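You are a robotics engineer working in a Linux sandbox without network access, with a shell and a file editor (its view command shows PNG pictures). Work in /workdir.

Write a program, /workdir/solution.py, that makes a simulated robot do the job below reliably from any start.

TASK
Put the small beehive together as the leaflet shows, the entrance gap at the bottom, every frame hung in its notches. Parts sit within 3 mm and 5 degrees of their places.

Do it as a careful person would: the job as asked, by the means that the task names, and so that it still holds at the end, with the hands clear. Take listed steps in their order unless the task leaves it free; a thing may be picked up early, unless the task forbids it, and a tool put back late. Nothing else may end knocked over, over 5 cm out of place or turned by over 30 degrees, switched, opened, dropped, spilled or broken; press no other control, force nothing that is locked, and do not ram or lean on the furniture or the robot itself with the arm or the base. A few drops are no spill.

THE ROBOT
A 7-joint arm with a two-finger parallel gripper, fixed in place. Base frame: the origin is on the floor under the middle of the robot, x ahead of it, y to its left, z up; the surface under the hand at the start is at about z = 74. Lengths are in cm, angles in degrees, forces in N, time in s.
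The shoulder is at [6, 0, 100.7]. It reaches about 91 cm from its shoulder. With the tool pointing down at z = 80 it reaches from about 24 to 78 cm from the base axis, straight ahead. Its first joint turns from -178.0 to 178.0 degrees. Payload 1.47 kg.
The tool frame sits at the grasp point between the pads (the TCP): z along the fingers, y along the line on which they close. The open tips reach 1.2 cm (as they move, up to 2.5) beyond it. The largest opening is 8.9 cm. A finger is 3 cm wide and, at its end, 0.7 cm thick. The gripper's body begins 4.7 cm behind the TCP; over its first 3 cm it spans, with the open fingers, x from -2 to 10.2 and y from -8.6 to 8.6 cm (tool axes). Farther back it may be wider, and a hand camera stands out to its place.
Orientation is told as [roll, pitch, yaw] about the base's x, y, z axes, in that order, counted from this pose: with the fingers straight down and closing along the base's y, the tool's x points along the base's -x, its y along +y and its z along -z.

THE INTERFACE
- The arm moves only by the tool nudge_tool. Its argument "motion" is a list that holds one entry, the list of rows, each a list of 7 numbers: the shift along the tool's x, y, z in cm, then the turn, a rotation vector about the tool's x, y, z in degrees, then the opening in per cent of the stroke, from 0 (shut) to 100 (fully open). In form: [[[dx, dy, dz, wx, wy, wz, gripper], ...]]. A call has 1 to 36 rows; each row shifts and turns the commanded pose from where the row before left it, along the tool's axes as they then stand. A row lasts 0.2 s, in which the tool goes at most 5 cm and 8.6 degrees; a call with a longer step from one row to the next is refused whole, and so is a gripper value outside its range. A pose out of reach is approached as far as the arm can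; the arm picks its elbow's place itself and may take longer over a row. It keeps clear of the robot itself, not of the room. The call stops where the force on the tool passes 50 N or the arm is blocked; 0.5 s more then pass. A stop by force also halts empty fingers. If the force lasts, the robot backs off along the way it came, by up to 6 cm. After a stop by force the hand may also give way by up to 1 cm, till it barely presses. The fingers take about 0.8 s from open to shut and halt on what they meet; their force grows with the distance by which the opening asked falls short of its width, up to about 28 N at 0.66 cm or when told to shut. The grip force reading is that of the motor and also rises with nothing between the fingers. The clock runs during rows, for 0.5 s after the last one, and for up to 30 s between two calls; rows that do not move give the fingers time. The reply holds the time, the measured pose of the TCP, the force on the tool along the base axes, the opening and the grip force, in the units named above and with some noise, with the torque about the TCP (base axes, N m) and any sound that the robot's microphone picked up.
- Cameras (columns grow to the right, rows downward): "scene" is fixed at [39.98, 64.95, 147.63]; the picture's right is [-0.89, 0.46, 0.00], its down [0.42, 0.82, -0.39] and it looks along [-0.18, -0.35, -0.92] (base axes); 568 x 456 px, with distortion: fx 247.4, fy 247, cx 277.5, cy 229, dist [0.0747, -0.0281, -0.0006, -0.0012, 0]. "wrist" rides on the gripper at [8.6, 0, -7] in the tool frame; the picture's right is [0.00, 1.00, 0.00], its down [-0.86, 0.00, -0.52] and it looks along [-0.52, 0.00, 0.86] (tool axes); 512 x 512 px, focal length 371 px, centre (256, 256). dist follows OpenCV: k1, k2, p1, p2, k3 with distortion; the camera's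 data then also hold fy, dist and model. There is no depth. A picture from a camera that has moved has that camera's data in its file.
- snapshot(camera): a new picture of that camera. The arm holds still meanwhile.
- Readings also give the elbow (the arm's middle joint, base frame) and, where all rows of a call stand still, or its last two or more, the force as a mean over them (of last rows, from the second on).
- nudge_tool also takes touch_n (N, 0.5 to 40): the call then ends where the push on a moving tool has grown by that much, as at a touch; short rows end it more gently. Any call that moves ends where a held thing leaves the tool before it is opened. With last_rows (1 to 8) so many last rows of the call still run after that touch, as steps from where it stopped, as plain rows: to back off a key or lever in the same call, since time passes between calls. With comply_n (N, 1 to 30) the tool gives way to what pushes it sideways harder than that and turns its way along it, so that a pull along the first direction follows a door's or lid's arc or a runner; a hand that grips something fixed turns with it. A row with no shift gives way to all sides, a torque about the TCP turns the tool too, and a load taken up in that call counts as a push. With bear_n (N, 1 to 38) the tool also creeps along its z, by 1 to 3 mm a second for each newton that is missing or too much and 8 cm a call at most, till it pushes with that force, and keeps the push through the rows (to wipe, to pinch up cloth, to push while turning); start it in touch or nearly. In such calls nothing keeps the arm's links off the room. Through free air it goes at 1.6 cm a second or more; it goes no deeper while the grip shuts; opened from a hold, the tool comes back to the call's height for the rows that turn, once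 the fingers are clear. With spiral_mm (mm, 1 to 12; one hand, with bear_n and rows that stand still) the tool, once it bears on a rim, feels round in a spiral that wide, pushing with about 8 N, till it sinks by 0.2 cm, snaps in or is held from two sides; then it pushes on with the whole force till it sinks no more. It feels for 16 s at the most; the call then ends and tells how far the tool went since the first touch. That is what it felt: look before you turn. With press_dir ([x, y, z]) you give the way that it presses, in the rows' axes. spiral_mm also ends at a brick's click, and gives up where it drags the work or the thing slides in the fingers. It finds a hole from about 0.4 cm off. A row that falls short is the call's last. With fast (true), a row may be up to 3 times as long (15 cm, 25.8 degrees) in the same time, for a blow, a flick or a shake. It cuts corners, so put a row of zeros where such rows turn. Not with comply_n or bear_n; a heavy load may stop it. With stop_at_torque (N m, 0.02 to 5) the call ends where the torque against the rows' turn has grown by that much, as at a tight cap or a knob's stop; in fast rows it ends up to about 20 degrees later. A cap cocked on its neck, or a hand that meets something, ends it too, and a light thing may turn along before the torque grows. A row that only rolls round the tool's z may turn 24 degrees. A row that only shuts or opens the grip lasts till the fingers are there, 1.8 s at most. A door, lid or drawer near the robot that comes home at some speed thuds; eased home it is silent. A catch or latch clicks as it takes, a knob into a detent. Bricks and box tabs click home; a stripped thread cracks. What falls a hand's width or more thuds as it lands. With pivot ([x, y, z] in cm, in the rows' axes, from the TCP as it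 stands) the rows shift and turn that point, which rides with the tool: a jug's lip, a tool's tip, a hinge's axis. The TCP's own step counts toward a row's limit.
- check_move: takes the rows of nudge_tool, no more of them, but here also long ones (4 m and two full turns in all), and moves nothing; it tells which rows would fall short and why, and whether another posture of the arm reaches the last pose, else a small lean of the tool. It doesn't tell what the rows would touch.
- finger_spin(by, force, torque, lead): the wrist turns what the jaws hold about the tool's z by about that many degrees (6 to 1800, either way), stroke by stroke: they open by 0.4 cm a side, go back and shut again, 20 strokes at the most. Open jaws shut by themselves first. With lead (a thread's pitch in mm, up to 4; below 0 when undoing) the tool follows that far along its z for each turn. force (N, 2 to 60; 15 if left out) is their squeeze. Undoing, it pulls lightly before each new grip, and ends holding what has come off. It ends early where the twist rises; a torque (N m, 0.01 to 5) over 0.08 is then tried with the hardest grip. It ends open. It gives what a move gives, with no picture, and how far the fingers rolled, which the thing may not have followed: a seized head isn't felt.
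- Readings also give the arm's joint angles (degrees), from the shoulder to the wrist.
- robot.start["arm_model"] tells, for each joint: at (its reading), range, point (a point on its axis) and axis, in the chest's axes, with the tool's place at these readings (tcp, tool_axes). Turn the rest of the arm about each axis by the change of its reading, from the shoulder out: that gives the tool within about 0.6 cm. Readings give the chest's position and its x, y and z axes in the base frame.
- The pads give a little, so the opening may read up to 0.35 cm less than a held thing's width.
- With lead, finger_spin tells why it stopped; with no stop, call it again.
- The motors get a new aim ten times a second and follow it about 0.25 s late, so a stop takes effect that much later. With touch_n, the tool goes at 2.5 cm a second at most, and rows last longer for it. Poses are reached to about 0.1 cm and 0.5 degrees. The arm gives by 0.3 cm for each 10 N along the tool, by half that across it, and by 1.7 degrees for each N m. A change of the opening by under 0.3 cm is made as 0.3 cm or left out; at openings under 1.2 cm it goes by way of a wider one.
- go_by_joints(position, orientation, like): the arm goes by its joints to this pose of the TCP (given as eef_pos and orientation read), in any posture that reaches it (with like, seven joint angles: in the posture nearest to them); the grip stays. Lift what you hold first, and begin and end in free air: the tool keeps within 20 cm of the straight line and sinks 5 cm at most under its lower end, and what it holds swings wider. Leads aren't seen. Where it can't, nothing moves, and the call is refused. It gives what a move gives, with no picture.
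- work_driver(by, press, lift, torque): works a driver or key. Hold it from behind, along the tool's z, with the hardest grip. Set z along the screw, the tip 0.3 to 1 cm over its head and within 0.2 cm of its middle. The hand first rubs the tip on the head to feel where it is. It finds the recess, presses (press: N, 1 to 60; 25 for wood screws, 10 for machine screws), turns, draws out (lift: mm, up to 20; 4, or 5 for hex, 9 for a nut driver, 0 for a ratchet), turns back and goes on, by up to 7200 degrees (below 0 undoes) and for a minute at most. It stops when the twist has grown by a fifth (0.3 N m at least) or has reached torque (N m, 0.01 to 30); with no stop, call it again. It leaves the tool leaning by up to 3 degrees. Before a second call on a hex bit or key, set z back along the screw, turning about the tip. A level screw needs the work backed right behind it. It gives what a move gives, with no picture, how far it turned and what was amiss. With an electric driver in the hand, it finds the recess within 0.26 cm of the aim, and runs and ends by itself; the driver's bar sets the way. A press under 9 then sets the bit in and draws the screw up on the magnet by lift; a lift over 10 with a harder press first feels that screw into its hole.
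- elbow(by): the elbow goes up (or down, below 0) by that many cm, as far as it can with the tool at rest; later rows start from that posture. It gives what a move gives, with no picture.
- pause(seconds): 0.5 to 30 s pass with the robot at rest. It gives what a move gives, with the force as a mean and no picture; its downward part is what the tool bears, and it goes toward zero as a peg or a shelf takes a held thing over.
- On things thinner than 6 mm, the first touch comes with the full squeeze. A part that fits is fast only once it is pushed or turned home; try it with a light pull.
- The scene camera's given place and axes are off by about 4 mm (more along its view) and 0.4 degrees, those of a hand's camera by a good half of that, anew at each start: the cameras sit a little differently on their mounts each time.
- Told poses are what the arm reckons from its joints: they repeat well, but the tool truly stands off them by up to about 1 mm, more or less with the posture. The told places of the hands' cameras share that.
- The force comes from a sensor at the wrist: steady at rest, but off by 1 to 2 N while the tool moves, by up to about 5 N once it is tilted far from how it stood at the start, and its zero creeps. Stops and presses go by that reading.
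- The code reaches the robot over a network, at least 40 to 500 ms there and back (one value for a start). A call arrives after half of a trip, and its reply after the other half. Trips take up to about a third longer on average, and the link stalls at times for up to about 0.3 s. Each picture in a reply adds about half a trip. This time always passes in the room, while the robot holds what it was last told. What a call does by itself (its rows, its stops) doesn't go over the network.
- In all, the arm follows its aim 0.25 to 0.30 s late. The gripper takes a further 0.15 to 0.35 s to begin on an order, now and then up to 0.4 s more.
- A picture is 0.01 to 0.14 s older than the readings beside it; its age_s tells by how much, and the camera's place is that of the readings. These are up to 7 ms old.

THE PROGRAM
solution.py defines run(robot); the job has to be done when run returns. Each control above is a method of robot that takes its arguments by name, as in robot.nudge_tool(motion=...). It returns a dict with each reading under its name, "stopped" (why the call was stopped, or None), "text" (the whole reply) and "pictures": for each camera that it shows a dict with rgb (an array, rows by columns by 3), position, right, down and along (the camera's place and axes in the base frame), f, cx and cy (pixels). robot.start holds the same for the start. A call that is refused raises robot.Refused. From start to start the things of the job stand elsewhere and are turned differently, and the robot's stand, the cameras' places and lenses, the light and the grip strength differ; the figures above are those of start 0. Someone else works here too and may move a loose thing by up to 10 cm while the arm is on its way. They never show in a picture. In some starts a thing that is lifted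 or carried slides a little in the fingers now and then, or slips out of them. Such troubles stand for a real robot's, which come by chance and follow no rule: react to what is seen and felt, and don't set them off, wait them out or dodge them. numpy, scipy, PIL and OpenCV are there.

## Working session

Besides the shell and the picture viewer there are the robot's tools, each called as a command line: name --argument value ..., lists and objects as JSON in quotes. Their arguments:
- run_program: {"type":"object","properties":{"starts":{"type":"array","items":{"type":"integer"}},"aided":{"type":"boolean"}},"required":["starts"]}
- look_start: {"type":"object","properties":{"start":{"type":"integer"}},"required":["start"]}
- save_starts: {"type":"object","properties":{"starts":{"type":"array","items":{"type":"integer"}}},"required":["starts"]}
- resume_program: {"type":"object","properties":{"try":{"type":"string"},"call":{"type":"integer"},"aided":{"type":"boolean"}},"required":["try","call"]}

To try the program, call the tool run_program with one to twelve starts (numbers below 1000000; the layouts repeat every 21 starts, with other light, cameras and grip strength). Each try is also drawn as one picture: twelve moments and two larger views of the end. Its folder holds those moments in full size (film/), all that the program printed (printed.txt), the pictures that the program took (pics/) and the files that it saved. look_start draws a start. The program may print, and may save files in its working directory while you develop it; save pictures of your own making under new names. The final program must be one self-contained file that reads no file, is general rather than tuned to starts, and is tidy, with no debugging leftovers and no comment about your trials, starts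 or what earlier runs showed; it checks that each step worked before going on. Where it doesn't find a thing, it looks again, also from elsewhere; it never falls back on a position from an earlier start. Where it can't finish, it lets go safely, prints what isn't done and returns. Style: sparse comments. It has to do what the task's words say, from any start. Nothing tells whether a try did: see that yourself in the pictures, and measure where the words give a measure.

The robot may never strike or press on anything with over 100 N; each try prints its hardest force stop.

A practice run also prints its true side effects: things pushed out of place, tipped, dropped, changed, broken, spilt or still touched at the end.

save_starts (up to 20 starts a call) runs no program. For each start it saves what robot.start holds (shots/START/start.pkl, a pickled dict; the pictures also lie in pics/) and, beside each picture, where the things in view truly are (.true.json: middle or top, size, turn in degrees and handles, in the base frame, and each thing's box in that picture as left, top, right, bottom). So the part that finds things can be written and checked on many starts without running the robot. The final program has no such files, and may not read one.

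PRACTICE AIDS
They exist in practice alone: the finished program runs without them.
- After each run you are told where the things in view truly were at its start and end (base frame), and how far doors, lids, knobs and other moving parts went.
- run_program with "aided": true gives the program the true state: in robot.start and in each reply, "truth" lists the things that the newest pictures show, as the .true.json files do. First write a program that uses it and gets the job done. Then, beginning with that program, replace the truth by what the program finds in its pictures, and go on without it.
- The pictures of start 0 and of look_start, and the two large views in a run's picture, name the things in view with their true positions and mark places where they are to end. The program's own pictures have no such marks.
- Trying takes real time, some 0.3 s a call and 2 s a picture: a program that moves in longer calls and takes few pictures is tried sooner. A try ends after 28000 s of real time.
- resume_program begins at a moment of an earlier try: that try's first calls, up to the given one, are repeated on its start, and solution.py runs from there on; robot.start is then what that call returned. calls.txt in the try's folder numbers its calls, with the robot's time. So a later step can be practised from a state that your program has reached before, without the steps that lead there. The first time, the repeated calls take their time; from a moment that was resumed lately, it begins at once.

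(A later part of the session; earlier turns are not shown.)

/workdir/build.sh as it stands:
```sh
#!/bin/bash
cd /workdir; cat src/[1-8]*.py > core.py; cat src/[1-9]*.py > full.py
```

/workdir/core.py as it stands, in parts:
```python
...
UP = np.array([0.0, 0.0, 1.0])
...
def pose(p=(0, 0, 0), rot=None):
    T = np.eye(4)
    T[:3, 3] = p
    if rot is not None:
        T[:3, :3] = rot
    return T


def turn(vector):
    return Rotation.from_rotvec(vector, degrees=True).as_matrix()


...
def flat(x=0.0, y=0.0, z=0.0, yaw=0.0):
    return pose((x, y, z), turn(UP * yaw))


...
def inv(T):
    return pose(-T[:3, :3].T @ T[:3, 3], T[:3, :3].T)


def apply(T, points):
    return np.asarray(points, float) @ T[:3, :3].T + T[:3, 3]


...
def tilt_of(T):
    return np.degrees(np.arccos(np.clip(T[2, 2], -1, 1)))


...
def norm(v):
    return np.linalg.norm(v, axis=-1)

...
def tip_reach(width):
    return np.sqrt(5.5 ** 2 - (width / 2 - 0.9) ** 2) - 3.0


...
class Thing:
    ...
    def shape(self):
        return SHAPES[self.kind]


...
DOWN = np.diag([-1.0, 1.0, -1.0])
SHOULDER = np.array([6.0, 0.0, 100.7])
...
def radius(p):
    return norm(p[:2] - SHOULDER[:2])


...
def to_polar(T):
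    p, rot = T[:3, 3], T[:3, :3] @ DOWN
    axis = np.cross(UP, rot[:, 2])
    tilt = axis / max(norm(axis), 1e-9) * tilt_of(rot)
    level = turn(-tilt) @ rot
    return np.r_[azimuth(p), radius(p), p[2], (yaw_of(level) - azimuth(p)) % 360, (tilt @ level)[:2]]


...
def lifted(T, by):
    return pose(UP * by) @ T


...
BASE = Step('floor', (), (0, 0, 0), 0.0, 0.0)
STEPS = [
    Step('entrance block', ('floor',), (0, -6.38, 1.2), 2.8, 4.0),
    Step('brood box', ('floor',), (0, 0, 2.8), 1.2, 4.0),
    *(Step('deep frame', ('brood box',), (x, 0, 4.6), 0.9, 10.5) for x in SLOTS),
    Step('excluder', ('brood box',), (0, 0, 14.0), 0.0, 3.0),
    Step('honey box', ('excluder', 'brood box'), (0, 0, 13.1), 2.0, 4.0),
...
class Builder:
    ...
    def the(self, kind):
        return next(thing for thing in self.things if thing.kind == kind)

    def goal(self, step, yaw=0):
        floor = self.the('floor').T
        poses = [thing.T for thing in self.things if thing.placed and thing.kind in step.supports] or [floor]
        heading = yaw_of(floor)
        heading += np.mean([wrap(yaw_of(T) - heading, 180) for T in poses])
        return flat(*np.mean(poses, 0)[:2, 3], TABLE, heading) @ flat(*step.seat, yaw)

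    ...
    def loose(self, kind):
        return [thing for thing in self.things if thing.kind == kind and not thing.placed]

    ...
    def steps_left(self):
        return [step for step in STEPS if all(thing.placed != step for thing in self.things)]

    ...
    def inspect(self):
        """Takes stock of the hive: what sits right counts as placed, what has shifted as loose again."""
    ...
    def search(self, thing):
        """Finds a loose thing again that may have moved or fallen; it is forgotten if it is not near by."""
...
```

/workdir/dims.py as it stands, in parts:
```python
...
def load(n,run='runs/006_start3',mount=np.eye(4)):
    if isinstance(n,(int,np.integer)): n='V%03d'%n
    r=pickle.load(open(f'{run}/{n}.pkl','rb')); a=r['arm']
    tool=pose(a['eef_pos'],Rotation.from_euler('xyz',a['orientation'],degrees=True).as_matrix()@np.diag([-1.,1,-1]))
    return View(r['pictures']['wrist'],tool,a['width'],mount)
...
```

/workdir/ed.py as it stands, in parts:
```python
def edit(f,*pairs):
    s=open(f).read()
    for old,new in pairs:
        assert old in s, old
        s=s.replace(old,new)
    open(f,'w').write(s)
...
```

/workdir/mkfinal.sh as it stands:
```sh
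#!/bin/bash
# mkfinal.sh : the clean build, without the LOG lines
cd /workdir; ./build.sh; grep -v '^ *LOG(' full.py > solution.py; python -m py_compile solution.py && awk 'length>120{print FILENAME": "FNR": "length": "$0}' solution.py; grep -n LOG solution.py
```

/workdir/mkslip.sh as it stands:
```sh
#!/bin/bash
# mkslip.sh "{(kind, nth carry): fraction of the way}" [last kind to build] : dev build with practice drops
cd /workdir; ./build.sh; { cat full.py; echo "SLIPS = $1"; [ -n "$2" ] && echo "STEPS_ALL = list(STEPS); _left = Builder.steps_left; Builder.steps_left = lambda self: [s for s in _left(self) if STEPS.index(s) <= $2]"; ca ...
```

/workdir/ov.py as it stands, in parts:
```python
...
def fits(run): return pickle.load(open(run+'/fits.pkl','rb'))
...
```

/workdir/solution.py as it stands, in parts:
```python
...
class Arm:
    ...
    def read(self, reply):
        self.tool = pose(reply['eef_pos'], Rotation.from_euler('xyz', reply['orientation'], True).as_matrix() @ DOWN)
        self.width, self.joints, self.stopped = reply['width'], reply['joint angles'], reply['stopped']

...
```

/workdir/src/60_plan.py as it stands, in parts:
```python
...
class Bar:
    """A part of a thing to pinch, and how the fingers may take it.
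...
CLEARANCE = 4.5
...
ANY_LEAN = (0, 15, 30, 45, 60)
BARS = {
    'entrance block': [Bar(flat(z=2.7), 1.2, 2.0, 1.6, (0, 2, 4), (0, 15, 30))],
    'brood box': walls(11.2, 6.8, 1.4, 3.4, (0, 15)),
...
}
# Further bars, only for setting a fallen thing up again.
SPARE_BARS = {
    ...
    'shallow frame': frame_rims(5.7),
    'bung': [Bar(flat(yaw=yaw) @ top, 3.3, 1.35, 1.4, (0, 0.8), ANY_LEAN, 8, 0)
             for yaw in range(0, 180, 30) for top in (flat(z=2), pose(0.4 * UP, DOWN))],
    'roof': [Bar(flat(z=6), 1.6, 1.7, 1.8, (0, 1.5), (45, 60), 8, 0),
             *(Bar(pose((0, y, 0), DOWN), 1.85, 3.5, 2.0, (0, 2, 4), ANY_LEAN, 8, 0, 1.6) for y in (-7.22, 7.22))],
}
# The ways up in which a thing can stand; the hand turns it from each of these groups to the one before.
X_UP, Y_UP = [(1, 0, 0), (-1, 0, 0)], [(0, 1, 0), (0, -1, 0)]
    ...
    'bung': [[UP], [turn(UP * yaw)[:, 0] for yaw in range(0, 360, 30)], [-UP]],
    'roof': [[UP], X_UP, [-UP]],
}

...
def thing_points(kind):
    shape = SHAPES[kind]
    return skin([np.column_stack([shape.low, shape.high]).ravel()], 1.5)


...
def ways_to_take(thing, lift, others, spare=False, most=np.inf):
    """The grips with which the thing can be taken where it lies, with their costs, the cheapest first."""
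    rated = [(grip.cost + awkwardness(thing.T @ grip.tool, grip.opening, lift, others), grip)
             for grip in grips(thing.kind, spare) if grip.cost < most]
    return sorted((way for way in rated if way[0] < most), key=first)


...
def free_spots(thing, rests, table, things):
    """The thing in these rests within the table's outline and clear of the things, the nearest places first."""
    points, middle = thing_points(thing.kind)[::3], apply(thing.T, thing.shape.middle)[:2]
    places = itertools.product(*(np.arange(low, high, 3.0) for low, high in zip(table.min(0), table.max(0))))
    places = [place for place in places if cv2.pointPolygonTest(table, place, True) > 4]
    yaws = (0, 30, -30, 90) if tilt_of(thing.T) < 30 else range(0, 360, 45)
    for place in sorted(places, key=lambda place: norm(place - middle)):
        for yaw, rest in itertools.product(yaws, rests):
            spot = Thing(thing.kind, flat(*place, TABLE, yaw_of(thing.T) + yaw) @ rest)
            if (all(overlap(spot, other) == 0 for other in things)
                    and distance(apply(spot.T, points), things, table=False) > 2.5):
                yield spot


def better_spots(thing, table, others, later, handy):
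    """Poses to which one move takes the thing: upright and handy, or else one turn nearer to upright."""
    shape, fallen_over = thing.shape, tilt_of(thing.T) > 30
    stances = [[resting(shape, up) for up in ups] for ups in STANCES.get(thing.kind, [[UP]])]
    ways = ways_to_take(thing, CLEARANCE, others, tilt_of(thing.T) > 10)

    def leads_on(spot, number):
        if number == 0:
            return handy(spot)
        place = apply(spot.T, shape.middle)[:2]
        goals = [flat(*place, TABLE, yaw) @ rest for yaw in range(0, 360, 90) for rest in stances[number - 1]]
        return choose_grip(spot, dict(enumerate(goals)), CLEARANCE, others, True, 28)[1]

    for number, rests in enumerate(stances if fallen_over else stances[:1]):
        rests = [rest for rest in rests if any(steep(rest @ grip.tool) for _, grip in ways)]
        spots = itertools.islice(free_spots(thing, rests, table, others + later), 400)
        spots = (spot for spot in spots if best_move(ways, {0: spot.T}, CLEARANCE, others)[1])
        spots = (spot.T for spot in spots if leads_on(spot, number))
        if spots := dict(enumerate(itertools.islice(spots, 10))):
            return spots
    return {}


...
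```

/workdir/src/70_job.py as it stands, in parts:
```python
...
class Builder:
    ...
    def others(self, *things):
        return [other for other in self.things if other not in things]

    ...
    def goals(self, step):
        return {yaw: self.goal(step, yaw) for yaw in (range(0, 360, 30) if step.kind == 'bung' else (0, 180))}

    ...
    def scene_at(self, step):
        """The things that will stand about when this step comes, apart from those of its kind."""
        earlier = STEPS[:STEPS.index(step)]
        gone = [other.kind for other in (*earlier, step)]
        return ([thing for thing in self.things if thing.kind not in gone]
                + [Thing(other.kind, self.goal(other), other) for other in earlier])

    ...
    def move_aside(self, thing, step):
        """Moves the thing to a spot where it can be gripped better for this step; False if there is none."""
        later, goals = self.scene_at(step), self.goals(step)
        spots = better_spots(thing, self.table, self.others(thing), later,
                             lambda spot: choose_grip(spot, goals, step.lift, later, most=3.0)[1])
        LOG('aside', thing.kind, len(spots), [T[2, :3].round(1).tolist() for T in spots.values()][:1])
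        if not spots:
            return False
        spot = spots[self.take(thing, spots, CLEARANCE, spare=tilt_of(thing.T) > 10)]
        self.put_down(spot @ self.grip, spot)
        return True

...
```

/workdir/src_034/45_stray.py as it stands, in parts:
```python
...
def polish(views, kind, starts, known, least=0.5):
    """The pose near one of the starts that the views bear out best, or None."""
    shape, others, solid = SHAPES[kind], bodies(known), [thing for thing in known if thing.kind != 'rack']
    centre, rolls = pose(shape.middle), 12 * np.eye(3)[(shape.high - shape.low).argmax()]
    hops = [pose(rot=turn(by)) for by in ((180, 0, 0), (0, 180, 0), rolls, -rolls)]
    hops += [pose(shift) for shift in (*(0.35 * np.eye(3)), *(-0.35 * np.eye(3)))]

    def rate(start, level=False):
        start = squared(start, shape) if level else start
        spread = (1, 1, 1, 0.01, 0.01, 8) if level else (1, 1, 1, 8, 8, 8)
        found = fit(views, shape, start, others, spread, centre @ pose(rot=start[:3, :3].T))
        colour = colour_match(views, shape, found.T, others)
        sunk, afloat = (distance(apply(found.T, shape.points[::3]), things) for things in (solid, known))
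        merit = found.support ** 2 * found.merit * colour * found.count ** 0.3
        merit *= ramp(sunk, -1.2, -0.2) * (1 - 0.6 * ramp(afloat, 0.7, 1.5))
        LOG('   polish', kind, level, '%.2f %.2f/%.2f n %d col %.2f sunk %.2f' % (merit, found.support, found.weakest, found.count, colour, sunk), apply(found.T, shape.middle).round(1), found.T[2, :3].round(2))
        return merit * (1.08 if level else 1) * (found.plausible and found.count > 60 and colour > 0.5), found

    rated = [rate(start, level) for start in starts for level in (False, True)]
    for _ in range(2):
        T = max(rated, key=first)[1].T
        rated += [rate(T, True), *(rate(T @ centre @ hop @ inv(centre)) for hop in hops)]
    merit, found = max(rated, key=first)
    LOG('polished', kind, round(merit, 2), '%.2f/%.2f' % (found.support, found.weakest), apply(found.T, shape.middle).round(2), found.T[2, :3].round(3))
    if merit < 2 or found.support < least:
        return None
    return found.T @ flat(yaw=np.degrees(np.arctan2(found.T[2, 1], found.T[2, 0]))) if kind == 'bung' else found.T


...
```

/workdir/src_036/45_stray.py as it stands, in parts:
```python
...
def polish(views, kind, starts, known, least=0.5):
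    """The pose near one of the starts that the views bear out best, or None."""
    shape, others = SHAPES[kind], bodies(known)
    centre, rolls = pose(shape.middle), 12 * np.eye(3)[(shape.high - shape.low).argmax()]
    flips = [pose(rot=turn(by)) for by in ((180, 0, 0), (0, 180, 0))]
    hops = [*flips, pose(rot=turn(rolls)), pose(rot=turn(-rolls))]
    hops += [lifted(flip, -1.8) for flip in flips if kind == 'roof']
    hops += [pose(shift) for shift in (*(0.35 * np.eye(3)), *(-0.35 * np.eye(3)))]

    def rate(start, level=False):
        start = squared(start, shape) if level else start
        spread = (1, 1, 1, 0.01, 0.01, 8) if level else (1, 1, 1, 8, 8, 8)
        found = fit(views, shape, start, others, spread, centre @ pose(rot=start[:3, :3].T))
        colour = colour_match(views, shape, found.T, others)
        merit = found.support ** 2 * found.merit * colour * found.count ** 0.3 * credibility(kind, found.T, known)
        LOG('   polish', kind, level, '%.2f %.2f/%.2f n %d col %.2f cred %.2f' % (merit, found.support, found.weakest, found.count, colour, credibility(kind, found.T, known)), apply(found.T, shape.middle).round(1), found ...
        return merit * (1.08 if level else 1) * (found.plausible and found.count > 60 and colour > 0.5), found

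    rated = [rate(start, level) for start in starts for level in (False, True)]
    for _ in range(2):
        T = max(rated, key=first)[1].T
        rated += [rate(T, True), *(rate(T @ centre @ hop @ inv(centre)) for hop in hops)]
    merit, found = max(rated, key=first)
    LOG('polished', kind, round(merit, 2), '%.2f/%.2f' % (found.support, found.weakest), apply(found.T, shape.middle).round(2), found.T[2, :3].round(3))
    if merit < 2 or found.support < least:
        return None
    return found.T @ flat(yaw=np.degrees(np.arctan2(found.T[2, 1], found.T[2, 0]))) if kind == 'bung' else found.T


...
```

```bash
cd /workdir; cat > /tmp/e6.py <<'EOF'
from ed import edit, between
edit('src/60_plan.py',
 ("""    points, middle = thing_points(thing.kind)[::3], apply(thing.T, thing.shape.middle)[:2]
""", """    points, middle = thing_points(thing.kind)[::3], apply(thing.T, thing.shape.middle)
"""),
 ("""    yaws = (0, 30, -30, 90) if tilt_of(thing.T) < 30 else range(0, 360, 45)
    for place in sorted(places, key=lambda place: norm(place - middle)):
""", """    yaws = (0, 30, -30, 90)
    if tilt_of(thing.T) > 30:
        yaws, middle = range(0, 360, 45), SHOULDER + (middle - SHOULDER) * min(1, 58 / radius(middle))
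    for place in sorted(places, key=lambda place: norm(place - middle[:2])):
"""))
EOF
PYTHONPATH=. python /tmp/e6.py; ./build.sh; (timeout 500 python t27.py 2 roof 0 4 5 16 9 > o1.txt 2>&1 &) ; timeout 500 python t27.py 3 "entrance block" 0 2 4 7 9 12 16 > o2.txt 2>&1; sleep 45; cut -c1-150 o1.txt; cut -c1-170 o2.txt | sed 's/entrance block/B/g'
```

```text
0 (1, 0, 0) r74 18s [drag 11 c4] [roof 18L46S>L45 d21 upx] [drag 11 c3] [drag 11 c3] [drag 11 c3] [drag 11 c7] 12L53
0 (0, 0, -1) r86 14s [roof 18L45S>L45 d25 upx] [drag 5 c3] [drag 11 c3] [drag 11 c3] [drag 11 c3] [drag 11 c6] 12L54
0 (0, 0, -1) r74 18s [roof 14L45S>L45 d28 upx] [drag 11 c3] [drag 11 c3] [drag 11 c3] [roof 10L63>L30 d76 upz] 1
4 (1, 0, 0) r81 17s [roof 16L45S>L45 d40 upx] [drag 11 c3] [drag 11 c3] [drag 11 c3] [roof 10L49>L45 d33 upz] 1
4 (1, 0, 0) r81 18s [drag 11 c6] [roof 20L31S>L30 d19 upx] [roof 8L45>L45 d12 upz] 1
4 (0, 0, -1) r81 15s [roof 14L45S>L45 d19 upx] [roof 6L45>L45 d9 upz] 1
5 (0, 0, -1) r85 15s [roof 15L45S>L45 d18 upx] [roof 19L45>L45 d6 upz] 2L15
5 (0, 0, -1) r83 20s [roof 19L60S>L30 d18 upx] [roof 7L45>L45 d20 upz] 2L15
5 (0, 0, -1) r89 13s [roof 16L45S>L45 d53 upx] [roof 7L45>L45 d41 upz] 1
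16 (0, 0, -1) r83 6s [roof 15L45S>L45 d24 upx] [drag 4 c3] [roof 8L45>L45 d7 upz] 0
16 (0, 0, -1) r77 6s [roof 14L45S>L45 d12 upx] [roof 17L45>L45 d7 upz] 0
16 (0, 0, -1) r86 11s [roof 20L30S>L60 d22 upx] [drag 4 c3] [roof 16L45>L45 d8 upz] 0
9 (1, 0, 0) r82 5s [drag 11 c4] [drag 11 c3] [drag 11 c3] [roof 10L49>L45 d1 upz] 2
9 (0, 0, -1) r72 11s [roof 20L45S>L45 d30 upx] [roof 7L45>L45 d9 upz] 1
9 (1, 0, 0) r81 18s [roof 17L30S>L30 d29 upx] [drag 11 c3] [drag 11 c3] [drag 11 c3] [drag 11 c4] [roof 15L53>L45 d80 upz] 1
0 (0, 0, 1) r39 1s 1
0 (0, 1, 0) r40 49s [entr 19L45S>L45 d3 upx] [entr 19L60>L30 d1 upz] 1
0 (0, 0, 1) r39 0s 1
2 (0, 1, 0) r35 35s [entr 31L30S>L60 d6 upx] [entr 13L60>L30 d7 upz] 1
2 (0, -1, 0) r37 42s [shove] [entr 24L30S>L60 d2 upx] [entr 12L60>L30 d4 upz] 0
2 (0, -1, 0) r30 44s [entr 26L30S>L60 d1 upx] [entr 14L60>L30 d1 upz] 1
4 (0, 0, 1) r37 0s 1
4 (0, 1, 0) r42 43s [entr 23L30S>L60 d3 upx] [entr 20L60>L30 d2 upz] 1
4 (0, -1, 0) r40 36s [entr 20L30S>L60 d4 upx] [entr 8L60>L30 d4 upz] 1
7 (0, 0, -1) r38 42s [entr 22L30S>L60 d1 upx] [entr 40L45S>L45 d3 upz] 1
7 (0, 1, 0) r40 41s [entr 25L30S>L60 d1 upx] [entr 24L60>L30 d6 upz] 1
7 (0, 0, -1) r39 42s [entr 17L45S>L45 d1 upx] [entr 24L60>L30 d3 upz] 1
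9 (0, -1, 0) r36 50s [entr 22L30S>L60 d2 upx] [entr 21L60>L30 d8 upz] 1
9 (0, -1, 0) r34 45s [entr 23L30S>L60 d3 upx] [entr 8L60>L30 d4 upz] 1
```

```bash
cd /workdir; cat > t33.py <<'EOF'
# replay of the search and hive measure of 036_start5
from dims import *
run='runs/036_start5'; F = pickle.load(open(run+'/fits.pkl','rb'))
f = [f for f in F if f['n'] < 112][-1]
class R: start = pickle.load(open(run+'/V108.pkl','rb'))['arm']
b = Builder(R); b.arm.mount = f['mount']
b.things = [Thing(k, T) for k, T in f['others']] + [Thing(f['kind'], f['after'])]
b.the('floor').placed = BASE
for st in STEPS[:-3]:
    t = min(b.loose(st.kind), key=lambda t: norm((t.T - b.goal(st))[:3, 3])); t.placed = st
sets = iter([range(109,113), range(113,117)])
b.views_of = lambda *a: [load(n, run, b.arm.mount) for n in next(sets)]
core.LOG = lambda *a: None if 'polish ' in str(a[0]) + ' ' and 'polished' not in a[0] else print(*a)
b.search(b.the('crown board')); b.inspect(); print([s.kind for s in b.steps_left()])
EOF
python t33.py; ./mkslip.sh "{'p':1.0,('roof',1):'r'}"
```

```text
   look_round [-0.08, -0.75, 0.76, -0.45, 0.22, -0.28]
polished crown board 15.99 1.00/0.99 [ 58.15 -16.43  96.15] [-0.  0.  1.]
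   look_round [-0.04, 0.09, -0.01, 0.12, 0.15, -0.19]
measure honey box sup 0.98 weak 0.98 n 227 col 0.85 [-0.07, 0.05, 0.01, 0.04, -0.0, 0.12] [58.17, -16.25, 87.11]
['crown board', 'bung', 'roof']
```

run_program --starts '[4,5,16,17]'

```text
start 4: the simulator could not run this start; take another

start 5: the simulator could not run this start; take another

start 16: the simulator could not run this start; take another

start 17: the simulator could not run this start; take another
```

```bash
cd /workdir; ls -dt runs/* | head -5; ls runs/037* 2>/dev/null | head; df -h /workdir /tmp | cat; du -sh runs; (cd /tmp && python -c "
import importlib.util as u; s=u.spec_from_file_location('s','/workdir/solution.py'); m=u.module_from_spec(s); s.loader.exec_module(m); print('imports fine', m.run)"); free -m; ps aux --sort=-%cpu | head -5 | cut -c1-150
```

```text
runs/036_start4
runs/036_start16
runs/036_start5
runs/036_start14
runs/035_start4
Filesystem      Size  Used Avail Use% Mounted on
/dev/vda        252G   15G   67G  18% /
/dev/vda        252G   15G   67G  18% /
13G	runs
imports fine <function run at 0x7fe88d6bde40>
               total        used        free      shared  buff/cache   available
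Mem:            3984         428        3415          13         414        3556
Swap:              0           0           0
USER       PID %CPU %MEM    VSZ   RSS TTY      STAT START   TIME COMMAND
agent    13981  1.2  0.0   5884  2860 ?        S    08:57   0:00 bash /dev/fd/3
root         1  0.4  0.3  67184 15112 ?        S<Ll Dec30   5:48 /process_api --firecracker-init --addr 0.0.0.0:2024 --max-ws-buffer-size 32768 --bloc
root     13662  0.1  0.0      0     0 ?        I    07:53   0:07 [kdamond.0]
```

run_program --starts '[25,26,37,38]'

```text
start 25: the program ran to its end; ended at 1566 s after 890 calls; force stops 0; side effects: none; picture: runs/038_start25/film.png
truly, at the start (base frame, cm): hive floor middle [49.8, 36.5, 76.0], turned -42.0 degrees; entrance block middle [32.7, 23.5, 75.4], turned -47.0 degrees; brood box middle [38.4, 58.4, 79.6], turned -129.0 degrees; deep frame middle [19.6, 50.2, 79.2], turned -47.0 degrees; deep frame middle [21.9, 47.8, 79.2], turned -47.0 degrees; deep frame middle [24.3, 45.3, 79.2], turned -47.0 degrees; deep frame middle [26.6, 42.8, 79.2], turned -47.0 degrees; deep frame middle [28.9, 40.3, 79.2], turned -47.0 degrees; queen excluder middle [7.4, 65.5, 74.5], turned -44.0 degrees; honey box middle [73.2, 26.8, 78.2], turned -49.0 degrees; shallow frame middle [53.4, 17.2, 77.4], turned -36.0 degrees; shallow frame middle [56.1, 15.2, 77.4], turned -36.0 degrees; shallow frame middle [58.9, 13.2, 77.4], turned -36.0 degrees; shallow frame middle [61.6, 11.2, 77.4], turned -36.0 degrees; shallow frame middle [64.4, 9.2, 77.4], turned -36.0 degrees; crown board middle [72.5, -2.5, 74.5], turned -45.0 degrees
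truly, at the end (base frame, cm): hive floor middle [49.8, 36.6, 76.0], turned -43.0 degrees; brood box middle [50.8, 37.8, 82.4], turned 137.0 degrees; deep frame middle [50.9, 37.8, 83.2], turned -43.0 degrees; deep frame middle [48.6, 39.8, 83.2], turned -43.0 degrees; deep frame middle [46.5, 41.9, 83.2], turned -43.0 degrees; queen excluder middle [50.8, 37.8, 88.5], turned 137.0 degrees; honey box middle [50.8, 37.9, 91.3], turned -43.0 degrees; shallow frame middle [46.5, 41.9, 92.5], turned -43.0 degrees; shallow frame middle [48.7, 39.9, 92.5], turned -43.0 degrees; shallow frame middle [50.9, 37.9, 92.5], turned -43.0 degrees; shallow frame middle [53.0, 35.8, 92.5], turned -43.0 degrees; shallow frame middle [55.2, 33.8, 92.5], turned -43.0 degrees; crown board middle [73.0, 22.5, 79.6], turned -44.0 degrees; cork bung middle [73.0, 22.5, 80.1], turned 47.0 degrees; hive roof middle [72.2, 21.6, 77.0], turned 136.0 degrees
Looking again, since the fingers did not get down beside the brood box.
Looking again, since the way was cut short (practice slip).
Looking again, since the fingers missed the crown board.
Looking again, since the bung is not where it was.
Looking again, since there is no room to take the crown board.
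Looking again, since there is no room to take the crown board.
Looking again, since there is no room to take the crown board.
Looking again, since there is no room to take the crown board.
Looking again, since there is no room to take the crown board.
Looking again, since there is no room to take the crown board.
Stopped: there is no room to take the crown board. Not put in place: crown board, bung, roof

start 26: the program ran to its end; ended at 1225 s after 682 calls; force stops 0; side effects: none; picture: runs/038_start26/film.png
truly, at the start (base frame, cm): hive floor middle [56.6, -16.4, 76.0], turned -88.0 degrees; entrance block middle [39.7, -21.9, 75.4], turned 101.0 degrees; brood box middle [64.8, 7.5, 79.6], turned -87.0 degrees; deep frame middle [37.0, 12.9, 79.2], turned -69.0 degrees; deep frame middle [38.2, 9.7, 79.2], turned -69.0 degrees; deep frame middle [39.4, 6.5, 79.2], turned -69.0 degrees; deep frame middle [40.7, 3.4, 79.2], turned -69.0 degrees; deep frame middle [41.9, 0.2, 79.2], turned -69.0 degrees; queen excluder middle [37.7, 30.2, 74.5], turned 80.0 degrees; honey box middle [62.3, -41.8, 78.2], turned 82.0 degrees; shallow frame middle [40.0, -33.2, 77.4], turned -92.0 degrees; shallow frame middle [39.9, -36.6, 77.4], turned -92.0 degrees; shallow frame middle [39.8, -40.0, 77.4], turned -92.0 degrees; shallow frame middle [39.7, -43.4, 77.4], turned -92.0 degrees; shallow frame middle [39.6, -46.8, 77.4], turned -92.0 degrees; crown board middle [40.3, -64.1, 74.5], turned 80.0 degrees
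truly, at the end (base frame, cm): hive floor middle [56.7, -16.4, 76.0], turned -88.0 degrees; brood box middle [58.2, -16.3, 82.4], turned 92.0 degrees; honey box middle [58.2, -16.3, 91.3], turned 92.0 degrees; hive roof middle [58.3, -16.3, 97.7], turned -88.0 degrees; leaflet middle [84.4, -25.5, 87.3], turned -90.0 degrees
Looking again, since the way was cut short (practice slip).
The hive is put together.

start 37: the program ran to its end; ended at 2009 s after 1013 calls; force stops 0; side effects: none; picture: runs/038_start37/film.png
truly, at the start (base frame, cm): hive floor middle [55.1, -18.8, 76.0], turned 2.0 degrees; entrance block middle [34.4, -21.9, 75.4], turned 21.0 degrees; brood box middle [52.1, 2.8, 79.6], turned -86.0 degrees; deep frame middle [32.9, 4.5, 79.2], turned -98.0 degrees; deep frame middle [32.4, 1.1, 79.2], turned -98.0 degrees; deep frame middle [31.9, -2.2, 79.2], turned -98.0 degrees; deep frame middle [31.4, -5.6, 79.2], turned -98.0 degrees; deep frame middle [30.9, -9.0, 79.2], turned -98.0 degrees; queen excluder middle [37.9, 29.5, 74.5], turned -103.0 degrees; honey box middle [52.3, -40.1, 78.2], turned -90.0 degrees; shallow frame middle [32.2, -33.1, 77.4], turned -89.0 degrees; shallow frame middle [32.3, -36.5, 77.4], turned -89.0 degrees; shallow frame middle [32.4, -39.9, 77.4], turned -89.0 degrees; shallow frame middle [32.4, -43.3, 77.4], turned -89.0 degrees; shallow frame middle [32.5, -46.7, 77.4], turned -89.0 degrees; crown board middle [34.5, -61.6, 74.5], turned -94.0 degrees
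truly, at the end (base frame, cm): hive floor middle [55.1, -18.7, 76.0], turned 3.0 degrees; brood box middle [55.0, -17.1, 82.4], turned 3.0 degrees; honey box middle [55.0, -17.2, 91.3], turned 3.0 degrees; crown board middle [54.9, -17.0, 96.1], turned 3.0 degrees; cork bung middle [54.9, -17.0, 96.6], turned -104.0 degrees; hive roof middle [42.1, -43.7, 78.1], turned -177.0 degrees; frame holder middle [32.4, -39.9, 75.1], turned -89.0 degrees
Looking again, since the way was cut short (practice slip).
Looking again, since the roof is not where it was.
Looking again, since the roof is not where it was.
Looking again, since the roof is not where it was.
Looking again, since the roof is not where it was.
Looking again, since the roof is not where it was.
Looking again, since the roof is not where it was.
Looking again, since the roof is not where it was.
Stopped: the roof is not where it was. Not put in place: roof

start 38: the program ran to its end; ended at 1240 s after 763 calls; force stops 0; side effects: none; picture: runs/038_start38/film.png
truly, at the start (base frame, cm): hive floor middle [50.5, 36.8, 76.0], turned -38.0 degrees; entrance block middle [38.8, 29.7, 75.4], turned 140.0 degrees; brood box middle [39.4, 61.6, 79.6], turned -54.0 degrees; deep frame middle [20.9, 48.0, 79.2], turned -51.0 degrees; deep frame middle [23.1, 45.4, 79.2], turned -51.0 degrees; deep frame middle [25.3, 42.7, 79.2], turned -51.0 degrees; deep frame middle [27.4, 40.1, 79.2], turned -51.0 degrees; deep frame middle [29.6, 37.5, 79.2], turned -51.0 degrees; queen excluder middle [11.0, 65.0, 74.5], turned 34.0 degrees; honey box middle [74.2, 26.5, 78.2], turned -139.0 degrees; shallow frame middle [50.3, 15.0, 77.4], turned -38.0 degrees; shallow frame middle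 [53.0, 12.9, 77.4], turned -38.0 degrees; shallow frame middle [55.6, 10.8, 77.4], turned -38.0 degrees; shallow frame middle [58.3, 8.7, 77.4], turned -38.0 degrees; shallow frame middle [61.0, 6.6, 77.4], turned -38.0 degrees; crown board middle [72.3, -3.8, 74.5], turned -37.0 degrees
truly, at the end (base frame, cm): hive floor middle [50.6, 36.9, 76.0], turned -37.0 degrees; brood box middle [51.5, 38.2, 82.4], turned 143.0 degrees; honey box middle [51.5, 38.3, 91.3], turned -37.0 degrees; shallow frame middle [51.4, 38.2, 92.5], turned -37.0 degrees; shallow frame middle [53.8, 36.4, 92.5], turned -38.0 degrees; crown board middle [51.6, 38.3, 96.1], turned -37.0 degrees; cork bung middle [44.0, 46.1, 75.0], turned 71.0 degrees; hive roof middle [87.6, 8.4, 77.0], turned -44.0 degrees
Looking again, since the way was cut short (stopped in row 5: the held thing left the tool; the commanded pose is now the measured one).
Looking again, since the way was cut short (stopped in row 10: the held thing left the tool; the commanded pose is now the measured one).
Looking again, since there is no room to take the bung.
Looking again, since there is no room to take the bung.
Looking again, since there is no room to take the bung.
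Looking again, since there is no room to take the bung.
Looking again, since there is no room to take the bung.
Looking again, since there is no room to take the bung.
Looking again, since there is no room to take the bung.
Stopped: there is no room to take the bung. Not put in place: bung, roof
```

```bash
cd /workdir; ./mkfinal.sh; grep -c SLIPS solution.py; awk '/===== bung/{f=1} f' runs/038_start38/log.txt | grep -v "^   #\|polish \|fit_held\|settle\|down" | head -30 | cut -c1-170; grep -n "left the tool" runs/038_start38/log.txt | cut -c1-110 | head
```

```text
0
===== bung (0, 0, 21.6)
aside bung 10 [[0.0, 0.0, 1.0]]
plan bung 3.9 1.3 3.3 [-0.2, -0.4, 3.6, 31.3, 18.1, -116.8] [73.0, 80.0, 78.0, 167.0, 0.0, 30.0]
measure bung sup 0.76 weak 0.60 n 79 col 0.95 [0.05, -0.06, -0.0, -0.0, 0.0, -0.0] [29.81, 76.53, 74.0]
confirm bung 85 0.99/0.98 [-0.02, 0.0, 0.01, -0.25, -0.0, 0.43]
grip bung 85 0.92/0.91 [0.01, -0.0, 0.01, -0.0, -0.0, -0.0]
plan bung 2.7 1.3 3.3 [-0.1, -0.2, 3.5, 15.7, 9.1, -119.2] [70.0, 76.0, 77.0, 170.0, -0.0, 15.0]
measure bung sup 0.65 weak 0.57 n 107 col 0.94 [0.04, 0.04, -0.01, -0.0, 0.0, -0.0] [32.14, 71.89, 73.99]
confirm bung 104 0.86/0.77 [-0.02, 0.01, 0.0, -0.09, -0.02, 0.23]
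TROUBLE the way was cut short (stopped in row 10: the held thing left the tool; the commanded pose is now the measured one)
DROPPED bung [ 42.   55.7 104.4]
   look_round [0.06, -0.04, 0.03, -0.11, -0.24, -0.01]
polished bung 0.0 0.02/0.02 [42.04 55.71 75.67] [ 0.001 -0.015  1.   ]
detect bung 0.51 [43.91 46.19 74.  ] -0.0
   look_round [-0.02, -0.06, -0.03, -0.11, -0.06, -0.17]
measure honey box sup 0.98 weak 0.98 n 444 col 0.73 [0.11, 0.04, 0.03, 0.05, -0.01, 0.1] [51.41, 38.31, 87.13]
measure crown board sup 0.99 weak 1.00 n 1485 col 0.87 [-0.05, -0.08, -0.0, 0.02, -0.06, 0.03] [51.52, 38.39, 95.6]
===== bung (0, 0, 21.6)
aside bung 0 []
TROUBLE there is no room to take the bung
   look_round [-0.01, -0.03, -0.01, -0.08, -0.1, -0.18]
measure honey box sup 0.98 weak 0.97 n 489 col 0.71 [0.0, -0.0, -0.01, 0.05, -0.06, -0.01] [51.41, 38.32, 87.09]
measure crown board sup 1.00 weak 1.00 n 1481 col 0.87 [-0.0, 0.01, 0.0, 0.02, -0.03, 0.03] [51.51, 38.39, 95.6]
===== bung (0, 0, 21.6)
aside bung 0 []
TROUBLE there is no room to take the bung
   look_round [-0.01, -0.04, -0.01, -0.07, -0.08, -0.18]
measure honey box sup 0.98 weak 0.97 n 490 col 0.72 [0.0, 0.0, -0.0, 0.05, -0.05, 0.0] [51.4, 38.32, 87.1]
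measure crown board sup 1.00 weak 1.00 n 1481 col 0.87 [0.01, -0.0, -0.0, 0.02, -0.04, 0.01] [51.5, 38.39, 95.6]
===== bung (0, 0, 21.6)
472:   #298 nudge 15 508.3 [17.29, 58.35, 96.36] [0.2, 0.0, -150.3] F [0.0, -0.3, 0.1] [0.06, 0.0, 0.0] w 0.0 
473:TROUBLE the way was cut short (stopped in row 5: the held thing left the tool; the commanded pose is now t
974:   #590 nudge 15 982.1 [41.97, 55.73, 104.43] [-0.1, 15.0, -123.0] F [0.4, 0.2, 0.1] [-0.02, 0.05, 0.01] w
975:TROUBLE the way was cut short (stopped in row 10: the held thing left the tool; the commanded pose is now 
```

```bash
cd /workdir; for s in 37 25; do echo "## $s"; awk '/DROPPED roof/{f=1} f' runs/038_start$s/log.txt | grep -v "^   #\|polish \|fit_held\|settle\|^grip\|down\|look_round" | head -36 | cut -c1-150; done
```

```text
## 37
DROPPED roof [ 55.3 -20.7 108.8]
polished roof 0.0 0.23/0.19 [ 55.48 -20.49  99.7 ] [-0.03  -0.019  0.999]
polished roof 11.09 0.91/0.87 [ 69.93 -43.91  76.97] [ 0. -0. -1.]
measure honey box sup 0.67 weak 0.67 n 317 col 0.83 [-0.02, -0.05, 0.0, -0.03, -0.0, 0.12] [54.95, -17.32, 87.1]
measure crown board sup 1.00 weak 0.99 n 1123 col 0.95 [0.04, -0.11, -0.0, -0.04, 0.07, -0.17] [54.95, -17.17, 95.6]
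measure bung sup 0.65 weak 0.60 n 441 col 0.91 [-0.15, -0.0, -0.01, 0.0, -0.0, 0.0] [54.91, -17.16, 95.59]
===== roof (0, 0, 20.7)
aside roof 10 [[-1.0, 0.0, 0.0]]
plan roof 15.3 3.5 1.85 [-0.7, -7.2, 0.7, -0.0, -135.0, -0.0] [-32.0, 71.0, 79.0, 234.0, -0.0, 45.0]
measure roof sup 0.88 weak 0.88 n 227 col 0.96 [-0.09, 0.01, -0.06, -0.04, 0.01, 0.21] [69.85, -43.95, 80.03]
confirm roof 73 0.83/0.83 [-0.04, -0.03, -0.05, -0.28, 0.01, 0.19]
aside roof 10 [[0.0, 0.0, 1.0]]
plan roof 10.5 1.6 1.6 [-2.2, 0.0, 7.2, -68.9, 0.0, 166.3] [-40.0, 60.0, 86.0, 242.0, 0.0, -45.0]
measure roof sup 0.11 weak 0.09 n 143 col 0.21 [-0.0, -0.08, 0.15, -0.22, 0.0, 0.0] [45.57, -41.66, 83.85]
TROUBLE the roof is not where it was
polished roof 0.0 0.10/0.09 [ 48.16 -40.53  83.83] [-1.     0.003 -0.001]
polished roof 12.75 0.86/0.84 [ 60.31 -37.18  77.  ] [-0.  0. -1.]
measure honey box sup 0.90 weak 0.89 n 201 col 0.82 [-0.01, 0.02, 0.01, -0.0, -0.01, 0.14] [54.96, -17.34, 87.11]
measure crown board sup 1.00 weak 0.99 n 1073 col 0.96 [-0.0, -0.01, -0.01, 0.0, 0.03, 0.0] [54.96, -17.18, 95.59]
measure bung sup 0.65 weak 0.65 n 449 col 0.91 [-0.0, 0.0, 0.0, 0.0, -0.01, -0.0] [54.92, -17.18, 95.59]
===== roof (0, 0, 20.7)
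aside roof 10 [[1.0, -0.0, 0.0]]
plan roof 16.0 3.5 1.85 [0.7, -7.2, 0.7, -166.3, -0.0, -68.9] [-39.0, 71.0, 79.0, 233.0, -0.0, 45.0]
measure roof sup 0.86 weak 0.80 n 346 col 0.97 [0.04, -0.03, -0.04, -0.03, 0.0, 0.05] [60.28, -37.21, 80.03]
confirm roof 128 0.90/0.81 [-0.02, 0.0, -0.01, 0.29, -0.01, -0.1]
aside roof 10 [[0.0, 0.0, 1.0]]
plan roof 7.8 1.6 1.6 [0.7, 0.0, 7.2, 0.0, 45.0, 0.0] [-42.0, 59.0, 85.0, 237.0, -0.0, -45.0]
measure roof sup 0.08 weak 0.07 n 239 col 0.32 [0.02, -0.16, -0.22, -0.84, 0.0, -0.02] [42.01, -41.16, 83.87]
TROUBLE the roof is not where it was
polished roof 0.0 0.15/0.16 [ 45.12 -40.66  83.73] [ 1.    -0.025  0.002]
polished roof 15.06 0.90/0.89 [ 55.76 -36.49  77.01] [ 0.  0. -1.]
===== roof (0, 0, 20.7)
aside roof 10 [[-1.0, 0.0, 0.0]]
plan roof 14.7 3.5 1.85 [-0.7, 7.2, 0.7, -0.0, -135.0, -0.0] [-40.0, 67.0, 79.0, 239.0, 0.0, 45.0]
measure roof sup 0.84 weak 0.80 n 316 col 0.98 [-0.02, -0.01, 0.0, -0.0, -0.0, 0.01] [55.73, -36.49, 80.0]
confirm roof 130 0.88/0.81 [-0.03, 0.04, -0.04, 0.28, 0.0, -0.08]
## 25
DROPPED roof [ 61.8  27.7 108.8]
polished roof 0.0 0.23/0.22 [61.69 27.78 99.53] [-0.017  0.035  0.999]
polished roof 0.0 0.65/0.58 [72.23 21.66 77.01] [ 0.022  0.012 -1.   ]
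measure honey box sup 0.99 weak 0.99 n 585 col 0.71 [0.05, 0.07, 0.02, 0.21, 0.02, 0.14] [50.87, 37.82, 87.12]
measure crown board sup 0.36 weak 0.26 n 1352 col 0.76 [0.01, -0.13, 0.06, -0.03, -0.01, -0.2] [50.95, 37.92, 95.66]
inspect rejects crown board [-0.0, 0.01, 0.0, 0.0, 0.0, 0.2]
measure bung sup 0.28 weak 0.17 n 468 col 0.72 [-0.05, -0.03, -0.03, -0.0, -0.0, 0.0] [50.81, 37.82, 95.57]
inspect rejects bung [0.04, 0.0, 0.0, 0.0, 0.0, -0.04]
===== crown board (0, 0, 21.6)
plan crown board 1.0 0.68 1.2 [8.6, 0.0, 2.9, 0.0, 0.0, 90.0] [49.0, 58.0, 99.0, 179.0, 0.0, 0.0]
measure crown board sup 0.81 weak 0.71 n 239 col 0.82 [0.01, -0.71, -0.16, -0.09, -0.02, -0.1] [51.34, 38.34, 95.44]
TROUBLE the fingers missed the crown board
polished crown board 7.17 0.92/0.89 [50.88 37.85 95.05] [-0.001  0.002  1.   ]
measure honey box sup 0.97 weak 0.97 n 1525 col 0.86 [-0.0, -0.03, -0.0, 0.03, 0.07, -0.16] [50.9, 37.84, 87.1]
aside bung 10 [[0.0, 0.0, 1.0]]
plan bung 1.0 1.3 3.3 [0.0, 0.0, 3.1, -0.0, -0.0, -90.0] [40.0, 59.0, 99.0, 187.0, 0.0, 0.0]
measure bung sup 0.39 weak 0.23 n 124 col 0.58 [-0.1, -0.03, 0.0, 0.0, -0.0, -0.0] [50.78, 37.85, 95.6]
TROUBLE the bung is not where it was
polished bung 0.0 0.32/0.21 [51.03 37.7  96.49] [0.123 0.08  0.989]
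polished bung 0.34 0.77/0.73 [66.77 18.17 74.57] [-0.  1. -0.]
measure honey box sup 0.96 weak 0.96 n 1649 col 0.88 [-0.0, -0.01, 0.0, 0.01, 0.06, 0.11] [50.9, 37.85, 87.1]
===== crown board (0, 0, 21.6)
TROUBLE there is no room to take the crown board
measure honey box sup 0.97 weak 0.96 n 1530 col 0.87 [0.01, 0.01, -0.0, 0.01, 0.03, 0.07] [50.89, 37.85, 87.1]
===== crown board (0, 0, 21.6)
TROUBLE there is no room to take the crown board
measure honey box sup 0.96 weak 0.95 n 1550 col 0.87 [-0.01, 0.0, 0.0, 0.03, 0.06, -0.07] [50.89, 37.84, 87.1]
===== crown board (0, 0, 21.6)
TROUBLE there is no room to take the crown board
measure honey box sup 0.97 weak 0.96 n 1445 col 0.86 [-0.01, -0.0, -0.0, 0.0, 0.07, -0.1] [50.9, 37.84, 87.1]
===== crown board (0, 0, 21.6)
TROUBLE there is no room to take the crown board
measure honey box sup 0.96 weak 0.95 n 1551 col 0.88 [0.0, -0.0, -0.0, 0.02, 0.08, 0.15] [50.9, 37.84, 87.1]
===== crown board (0, 0, 21.6)
TROUBLE there is no room to take the crown board
measure honey box sup 0.97 weak 0.96 n 1508 col 0.86 [0.01, 0.01, -0.0, 0.01, 0.06, -0.05] [50.89, 37.85, 87.1]
```

```bash
cd /workdir; cp -r src src_038; cat > /tmp/e7.py <<'EOF'
from ed import edit, between
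edit('src/60_plan.py',
 ("""    'roof': [Bar(flat(z=6), 1.6, 1.7, 1.8, (0, 1.5), (45, 60), 8, 0),
             *(Bar(pose((0, y, 0), DOWN), 1.85, 3.5, 2.0, (0, 2, 4), ANY_LEAN, 8, 0, 1.6) for y in (-7.22, 7.22))],
""", ""),
 ("    'roof': [[UP], X_UP, [-UP]],\n", ""),
 ("3.3, 1.35, 1.4, (0, 0.8), ANY_LEAN, 8, 0)", "3.3, 1.35, 1.4, (0, 0.8, 1.3), ANY_LEAN, 8, 0)"),
 ("def better_spots(thing, table, others, later, handy):", "def better_spots(thing, spare, table, others, later, handy):"),
 ("others, tilt_of(thing.T) > 10)\n", "others, spare)\n"),
 ("# Further bars, only for setting a fallen thing up again.", "# Further bars, only for a thing that has fallen over or into a corner."))
edit('src/45_stray.py',
 ("""    flips = [pose(rot=turn(by)) for by in ((180, 0, 0), (0, 180, 0))]
    hops = [*flips, pose(rot=turn(rolls)), pose(rot=turn(-rolls))]
    hops += [lifted(flip, -1.8) for flip in flips if kind == 'roof']
""", """    hops = [pose(rot=turn(by)) for by in ((180, 0, 0), (0, 180, 0), rolls, -rolls)]
"""))
edit('src/70_job.py',
 ("""        later, goals = self.scene_at(step), self.goals(step)
        spots = better_spots(thing, self.table, self.others(thing), later,
""", """        later, goals, others = self.scene_at(step), self.goals(step), self.others(thing)
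        spare = tilt_of(thing.T) > 10 or not ways_to_take(thing, CLEARANCE, others)
        spots = better_spots(thing, spare, self.table, others, later,
"""),
 ("CLEARANCE, spare=tilt_of(thing.T) > 10)]", "CLEARANCE, spare)]"))
EOF
PYTHONPATH=. python /tmp/e7.py; ./mkfinal.sh; python lint.py; cat > t34.py <<'EOF'
# the bung of 038_start38, against the hive's wall
from dims import *
F = pickle.load(open('runs/038_start38/fits.pkl','rb')); f = F[-1]
things = [Thing(k,T) for k,T in f['others']] + [Thing(f['kind'], f['after'])]
th = next(t for t in things if t.kind=='bung'); others=[t for t in things if t is not th]
floor = next(t for t in things if t.kind=='floor'); print((inv(floor.T)@th.T)[:3,3], to_polar(th.T@pose(rot=DOWN))[:2])
for spare in (False, True):
    ways = ways_to_take(th, CLEARANCE, others, spare); print(spare, len(ways))
    for c,g in ways[:6]:
        T = th.T@g.tool
        print(round(c,1), 'tip centre in hive axes', (floor.T[:3,:3].T@(apply(T,(0,0,tip_reach(3.3)))-th.T[:3,3])).round(2), 'axis', (floor.T[:3,:3].T@T[:3,2]).round(2))
EOF
timeout 250 python t34.py
```

```text
unused top: []
unused attrs: set()
[-1.06930747e+01  1.63488236e+00 -1.80254410e-04] [50.62034478 59.75341676]
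False 0
True 0
```

```bash
cd /workdir && ls && python lint.py && wc -l solution.py && md5sum solution.py && cp solution.py /tmp/sol_before.py && ./mkfinal.sh && md5sum solution.py
```

```text
__pycache__
a.txt
b.txt
ba.pkl
build.sh
cam.py
col.pkl
core.py
dev
dims.py
ed.py
full.py
g.py
lay
lg.sh
lib0.py
lint.py
meas.py
mkdev.sh
mkfinal.sh
mkslip.sh
o1.txt
o2.txt
ov.py
pics
runs
sheet.py
shots
show.py
sl.sh
sm.sh
solution.py
src
src_018
src_021
src_022
src_023
src_025b
src_028
src_033
src_034
src_036
src_038
st.sh
start0
t1.py
t10.py
t11.py
t12.py
t13.py
t14.py
t15.py
t16.py
t17.py
t18.py
t19.py
t2.py
t20.py
t21.py
t22.py
t23.py
t24.py
t25.py
t26.py
t27.py
t28.py
t29.py
t3.py
t30.py
t31.py
t32.py
t33.py
t34.py
t4.py
t5.py
t6.out
t6.py
t7.py
t8.py
t9.py
tl.sh
tr.py
v
unused top: []
unused attrs: set()
1915 solution.py
181e082a7ed403ae035862bf2dd2ff8a  solution.py
```

```bash
cd /workdir && cat mkfinal.sh; md5sum solution.py /tmp/sol_before.py; python -c "import ast;ast.parse(open('solution.py').read());print('ok')"; grep -n "open(\|pickle\|LOG\|truth" solution.py | head
```

```text
#!/bin/bash
# mkfinal.sh : the clean build, without the LOG lines
cd /workdir; ./build.sh; grep -v '^ *LOG(' full.py > solution.py; python -m py_compile solution.py && awk 'length>120{print FILENAME": "FNR": "length": "$0}' solution.py; grep -n LOG solution.py
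181e082a7ed403ae035862bf2dd2ff8a  solution.py
181e082a7ed403ae035862bf2dd2ff8a  /tmp/sol_before.py
ok
```

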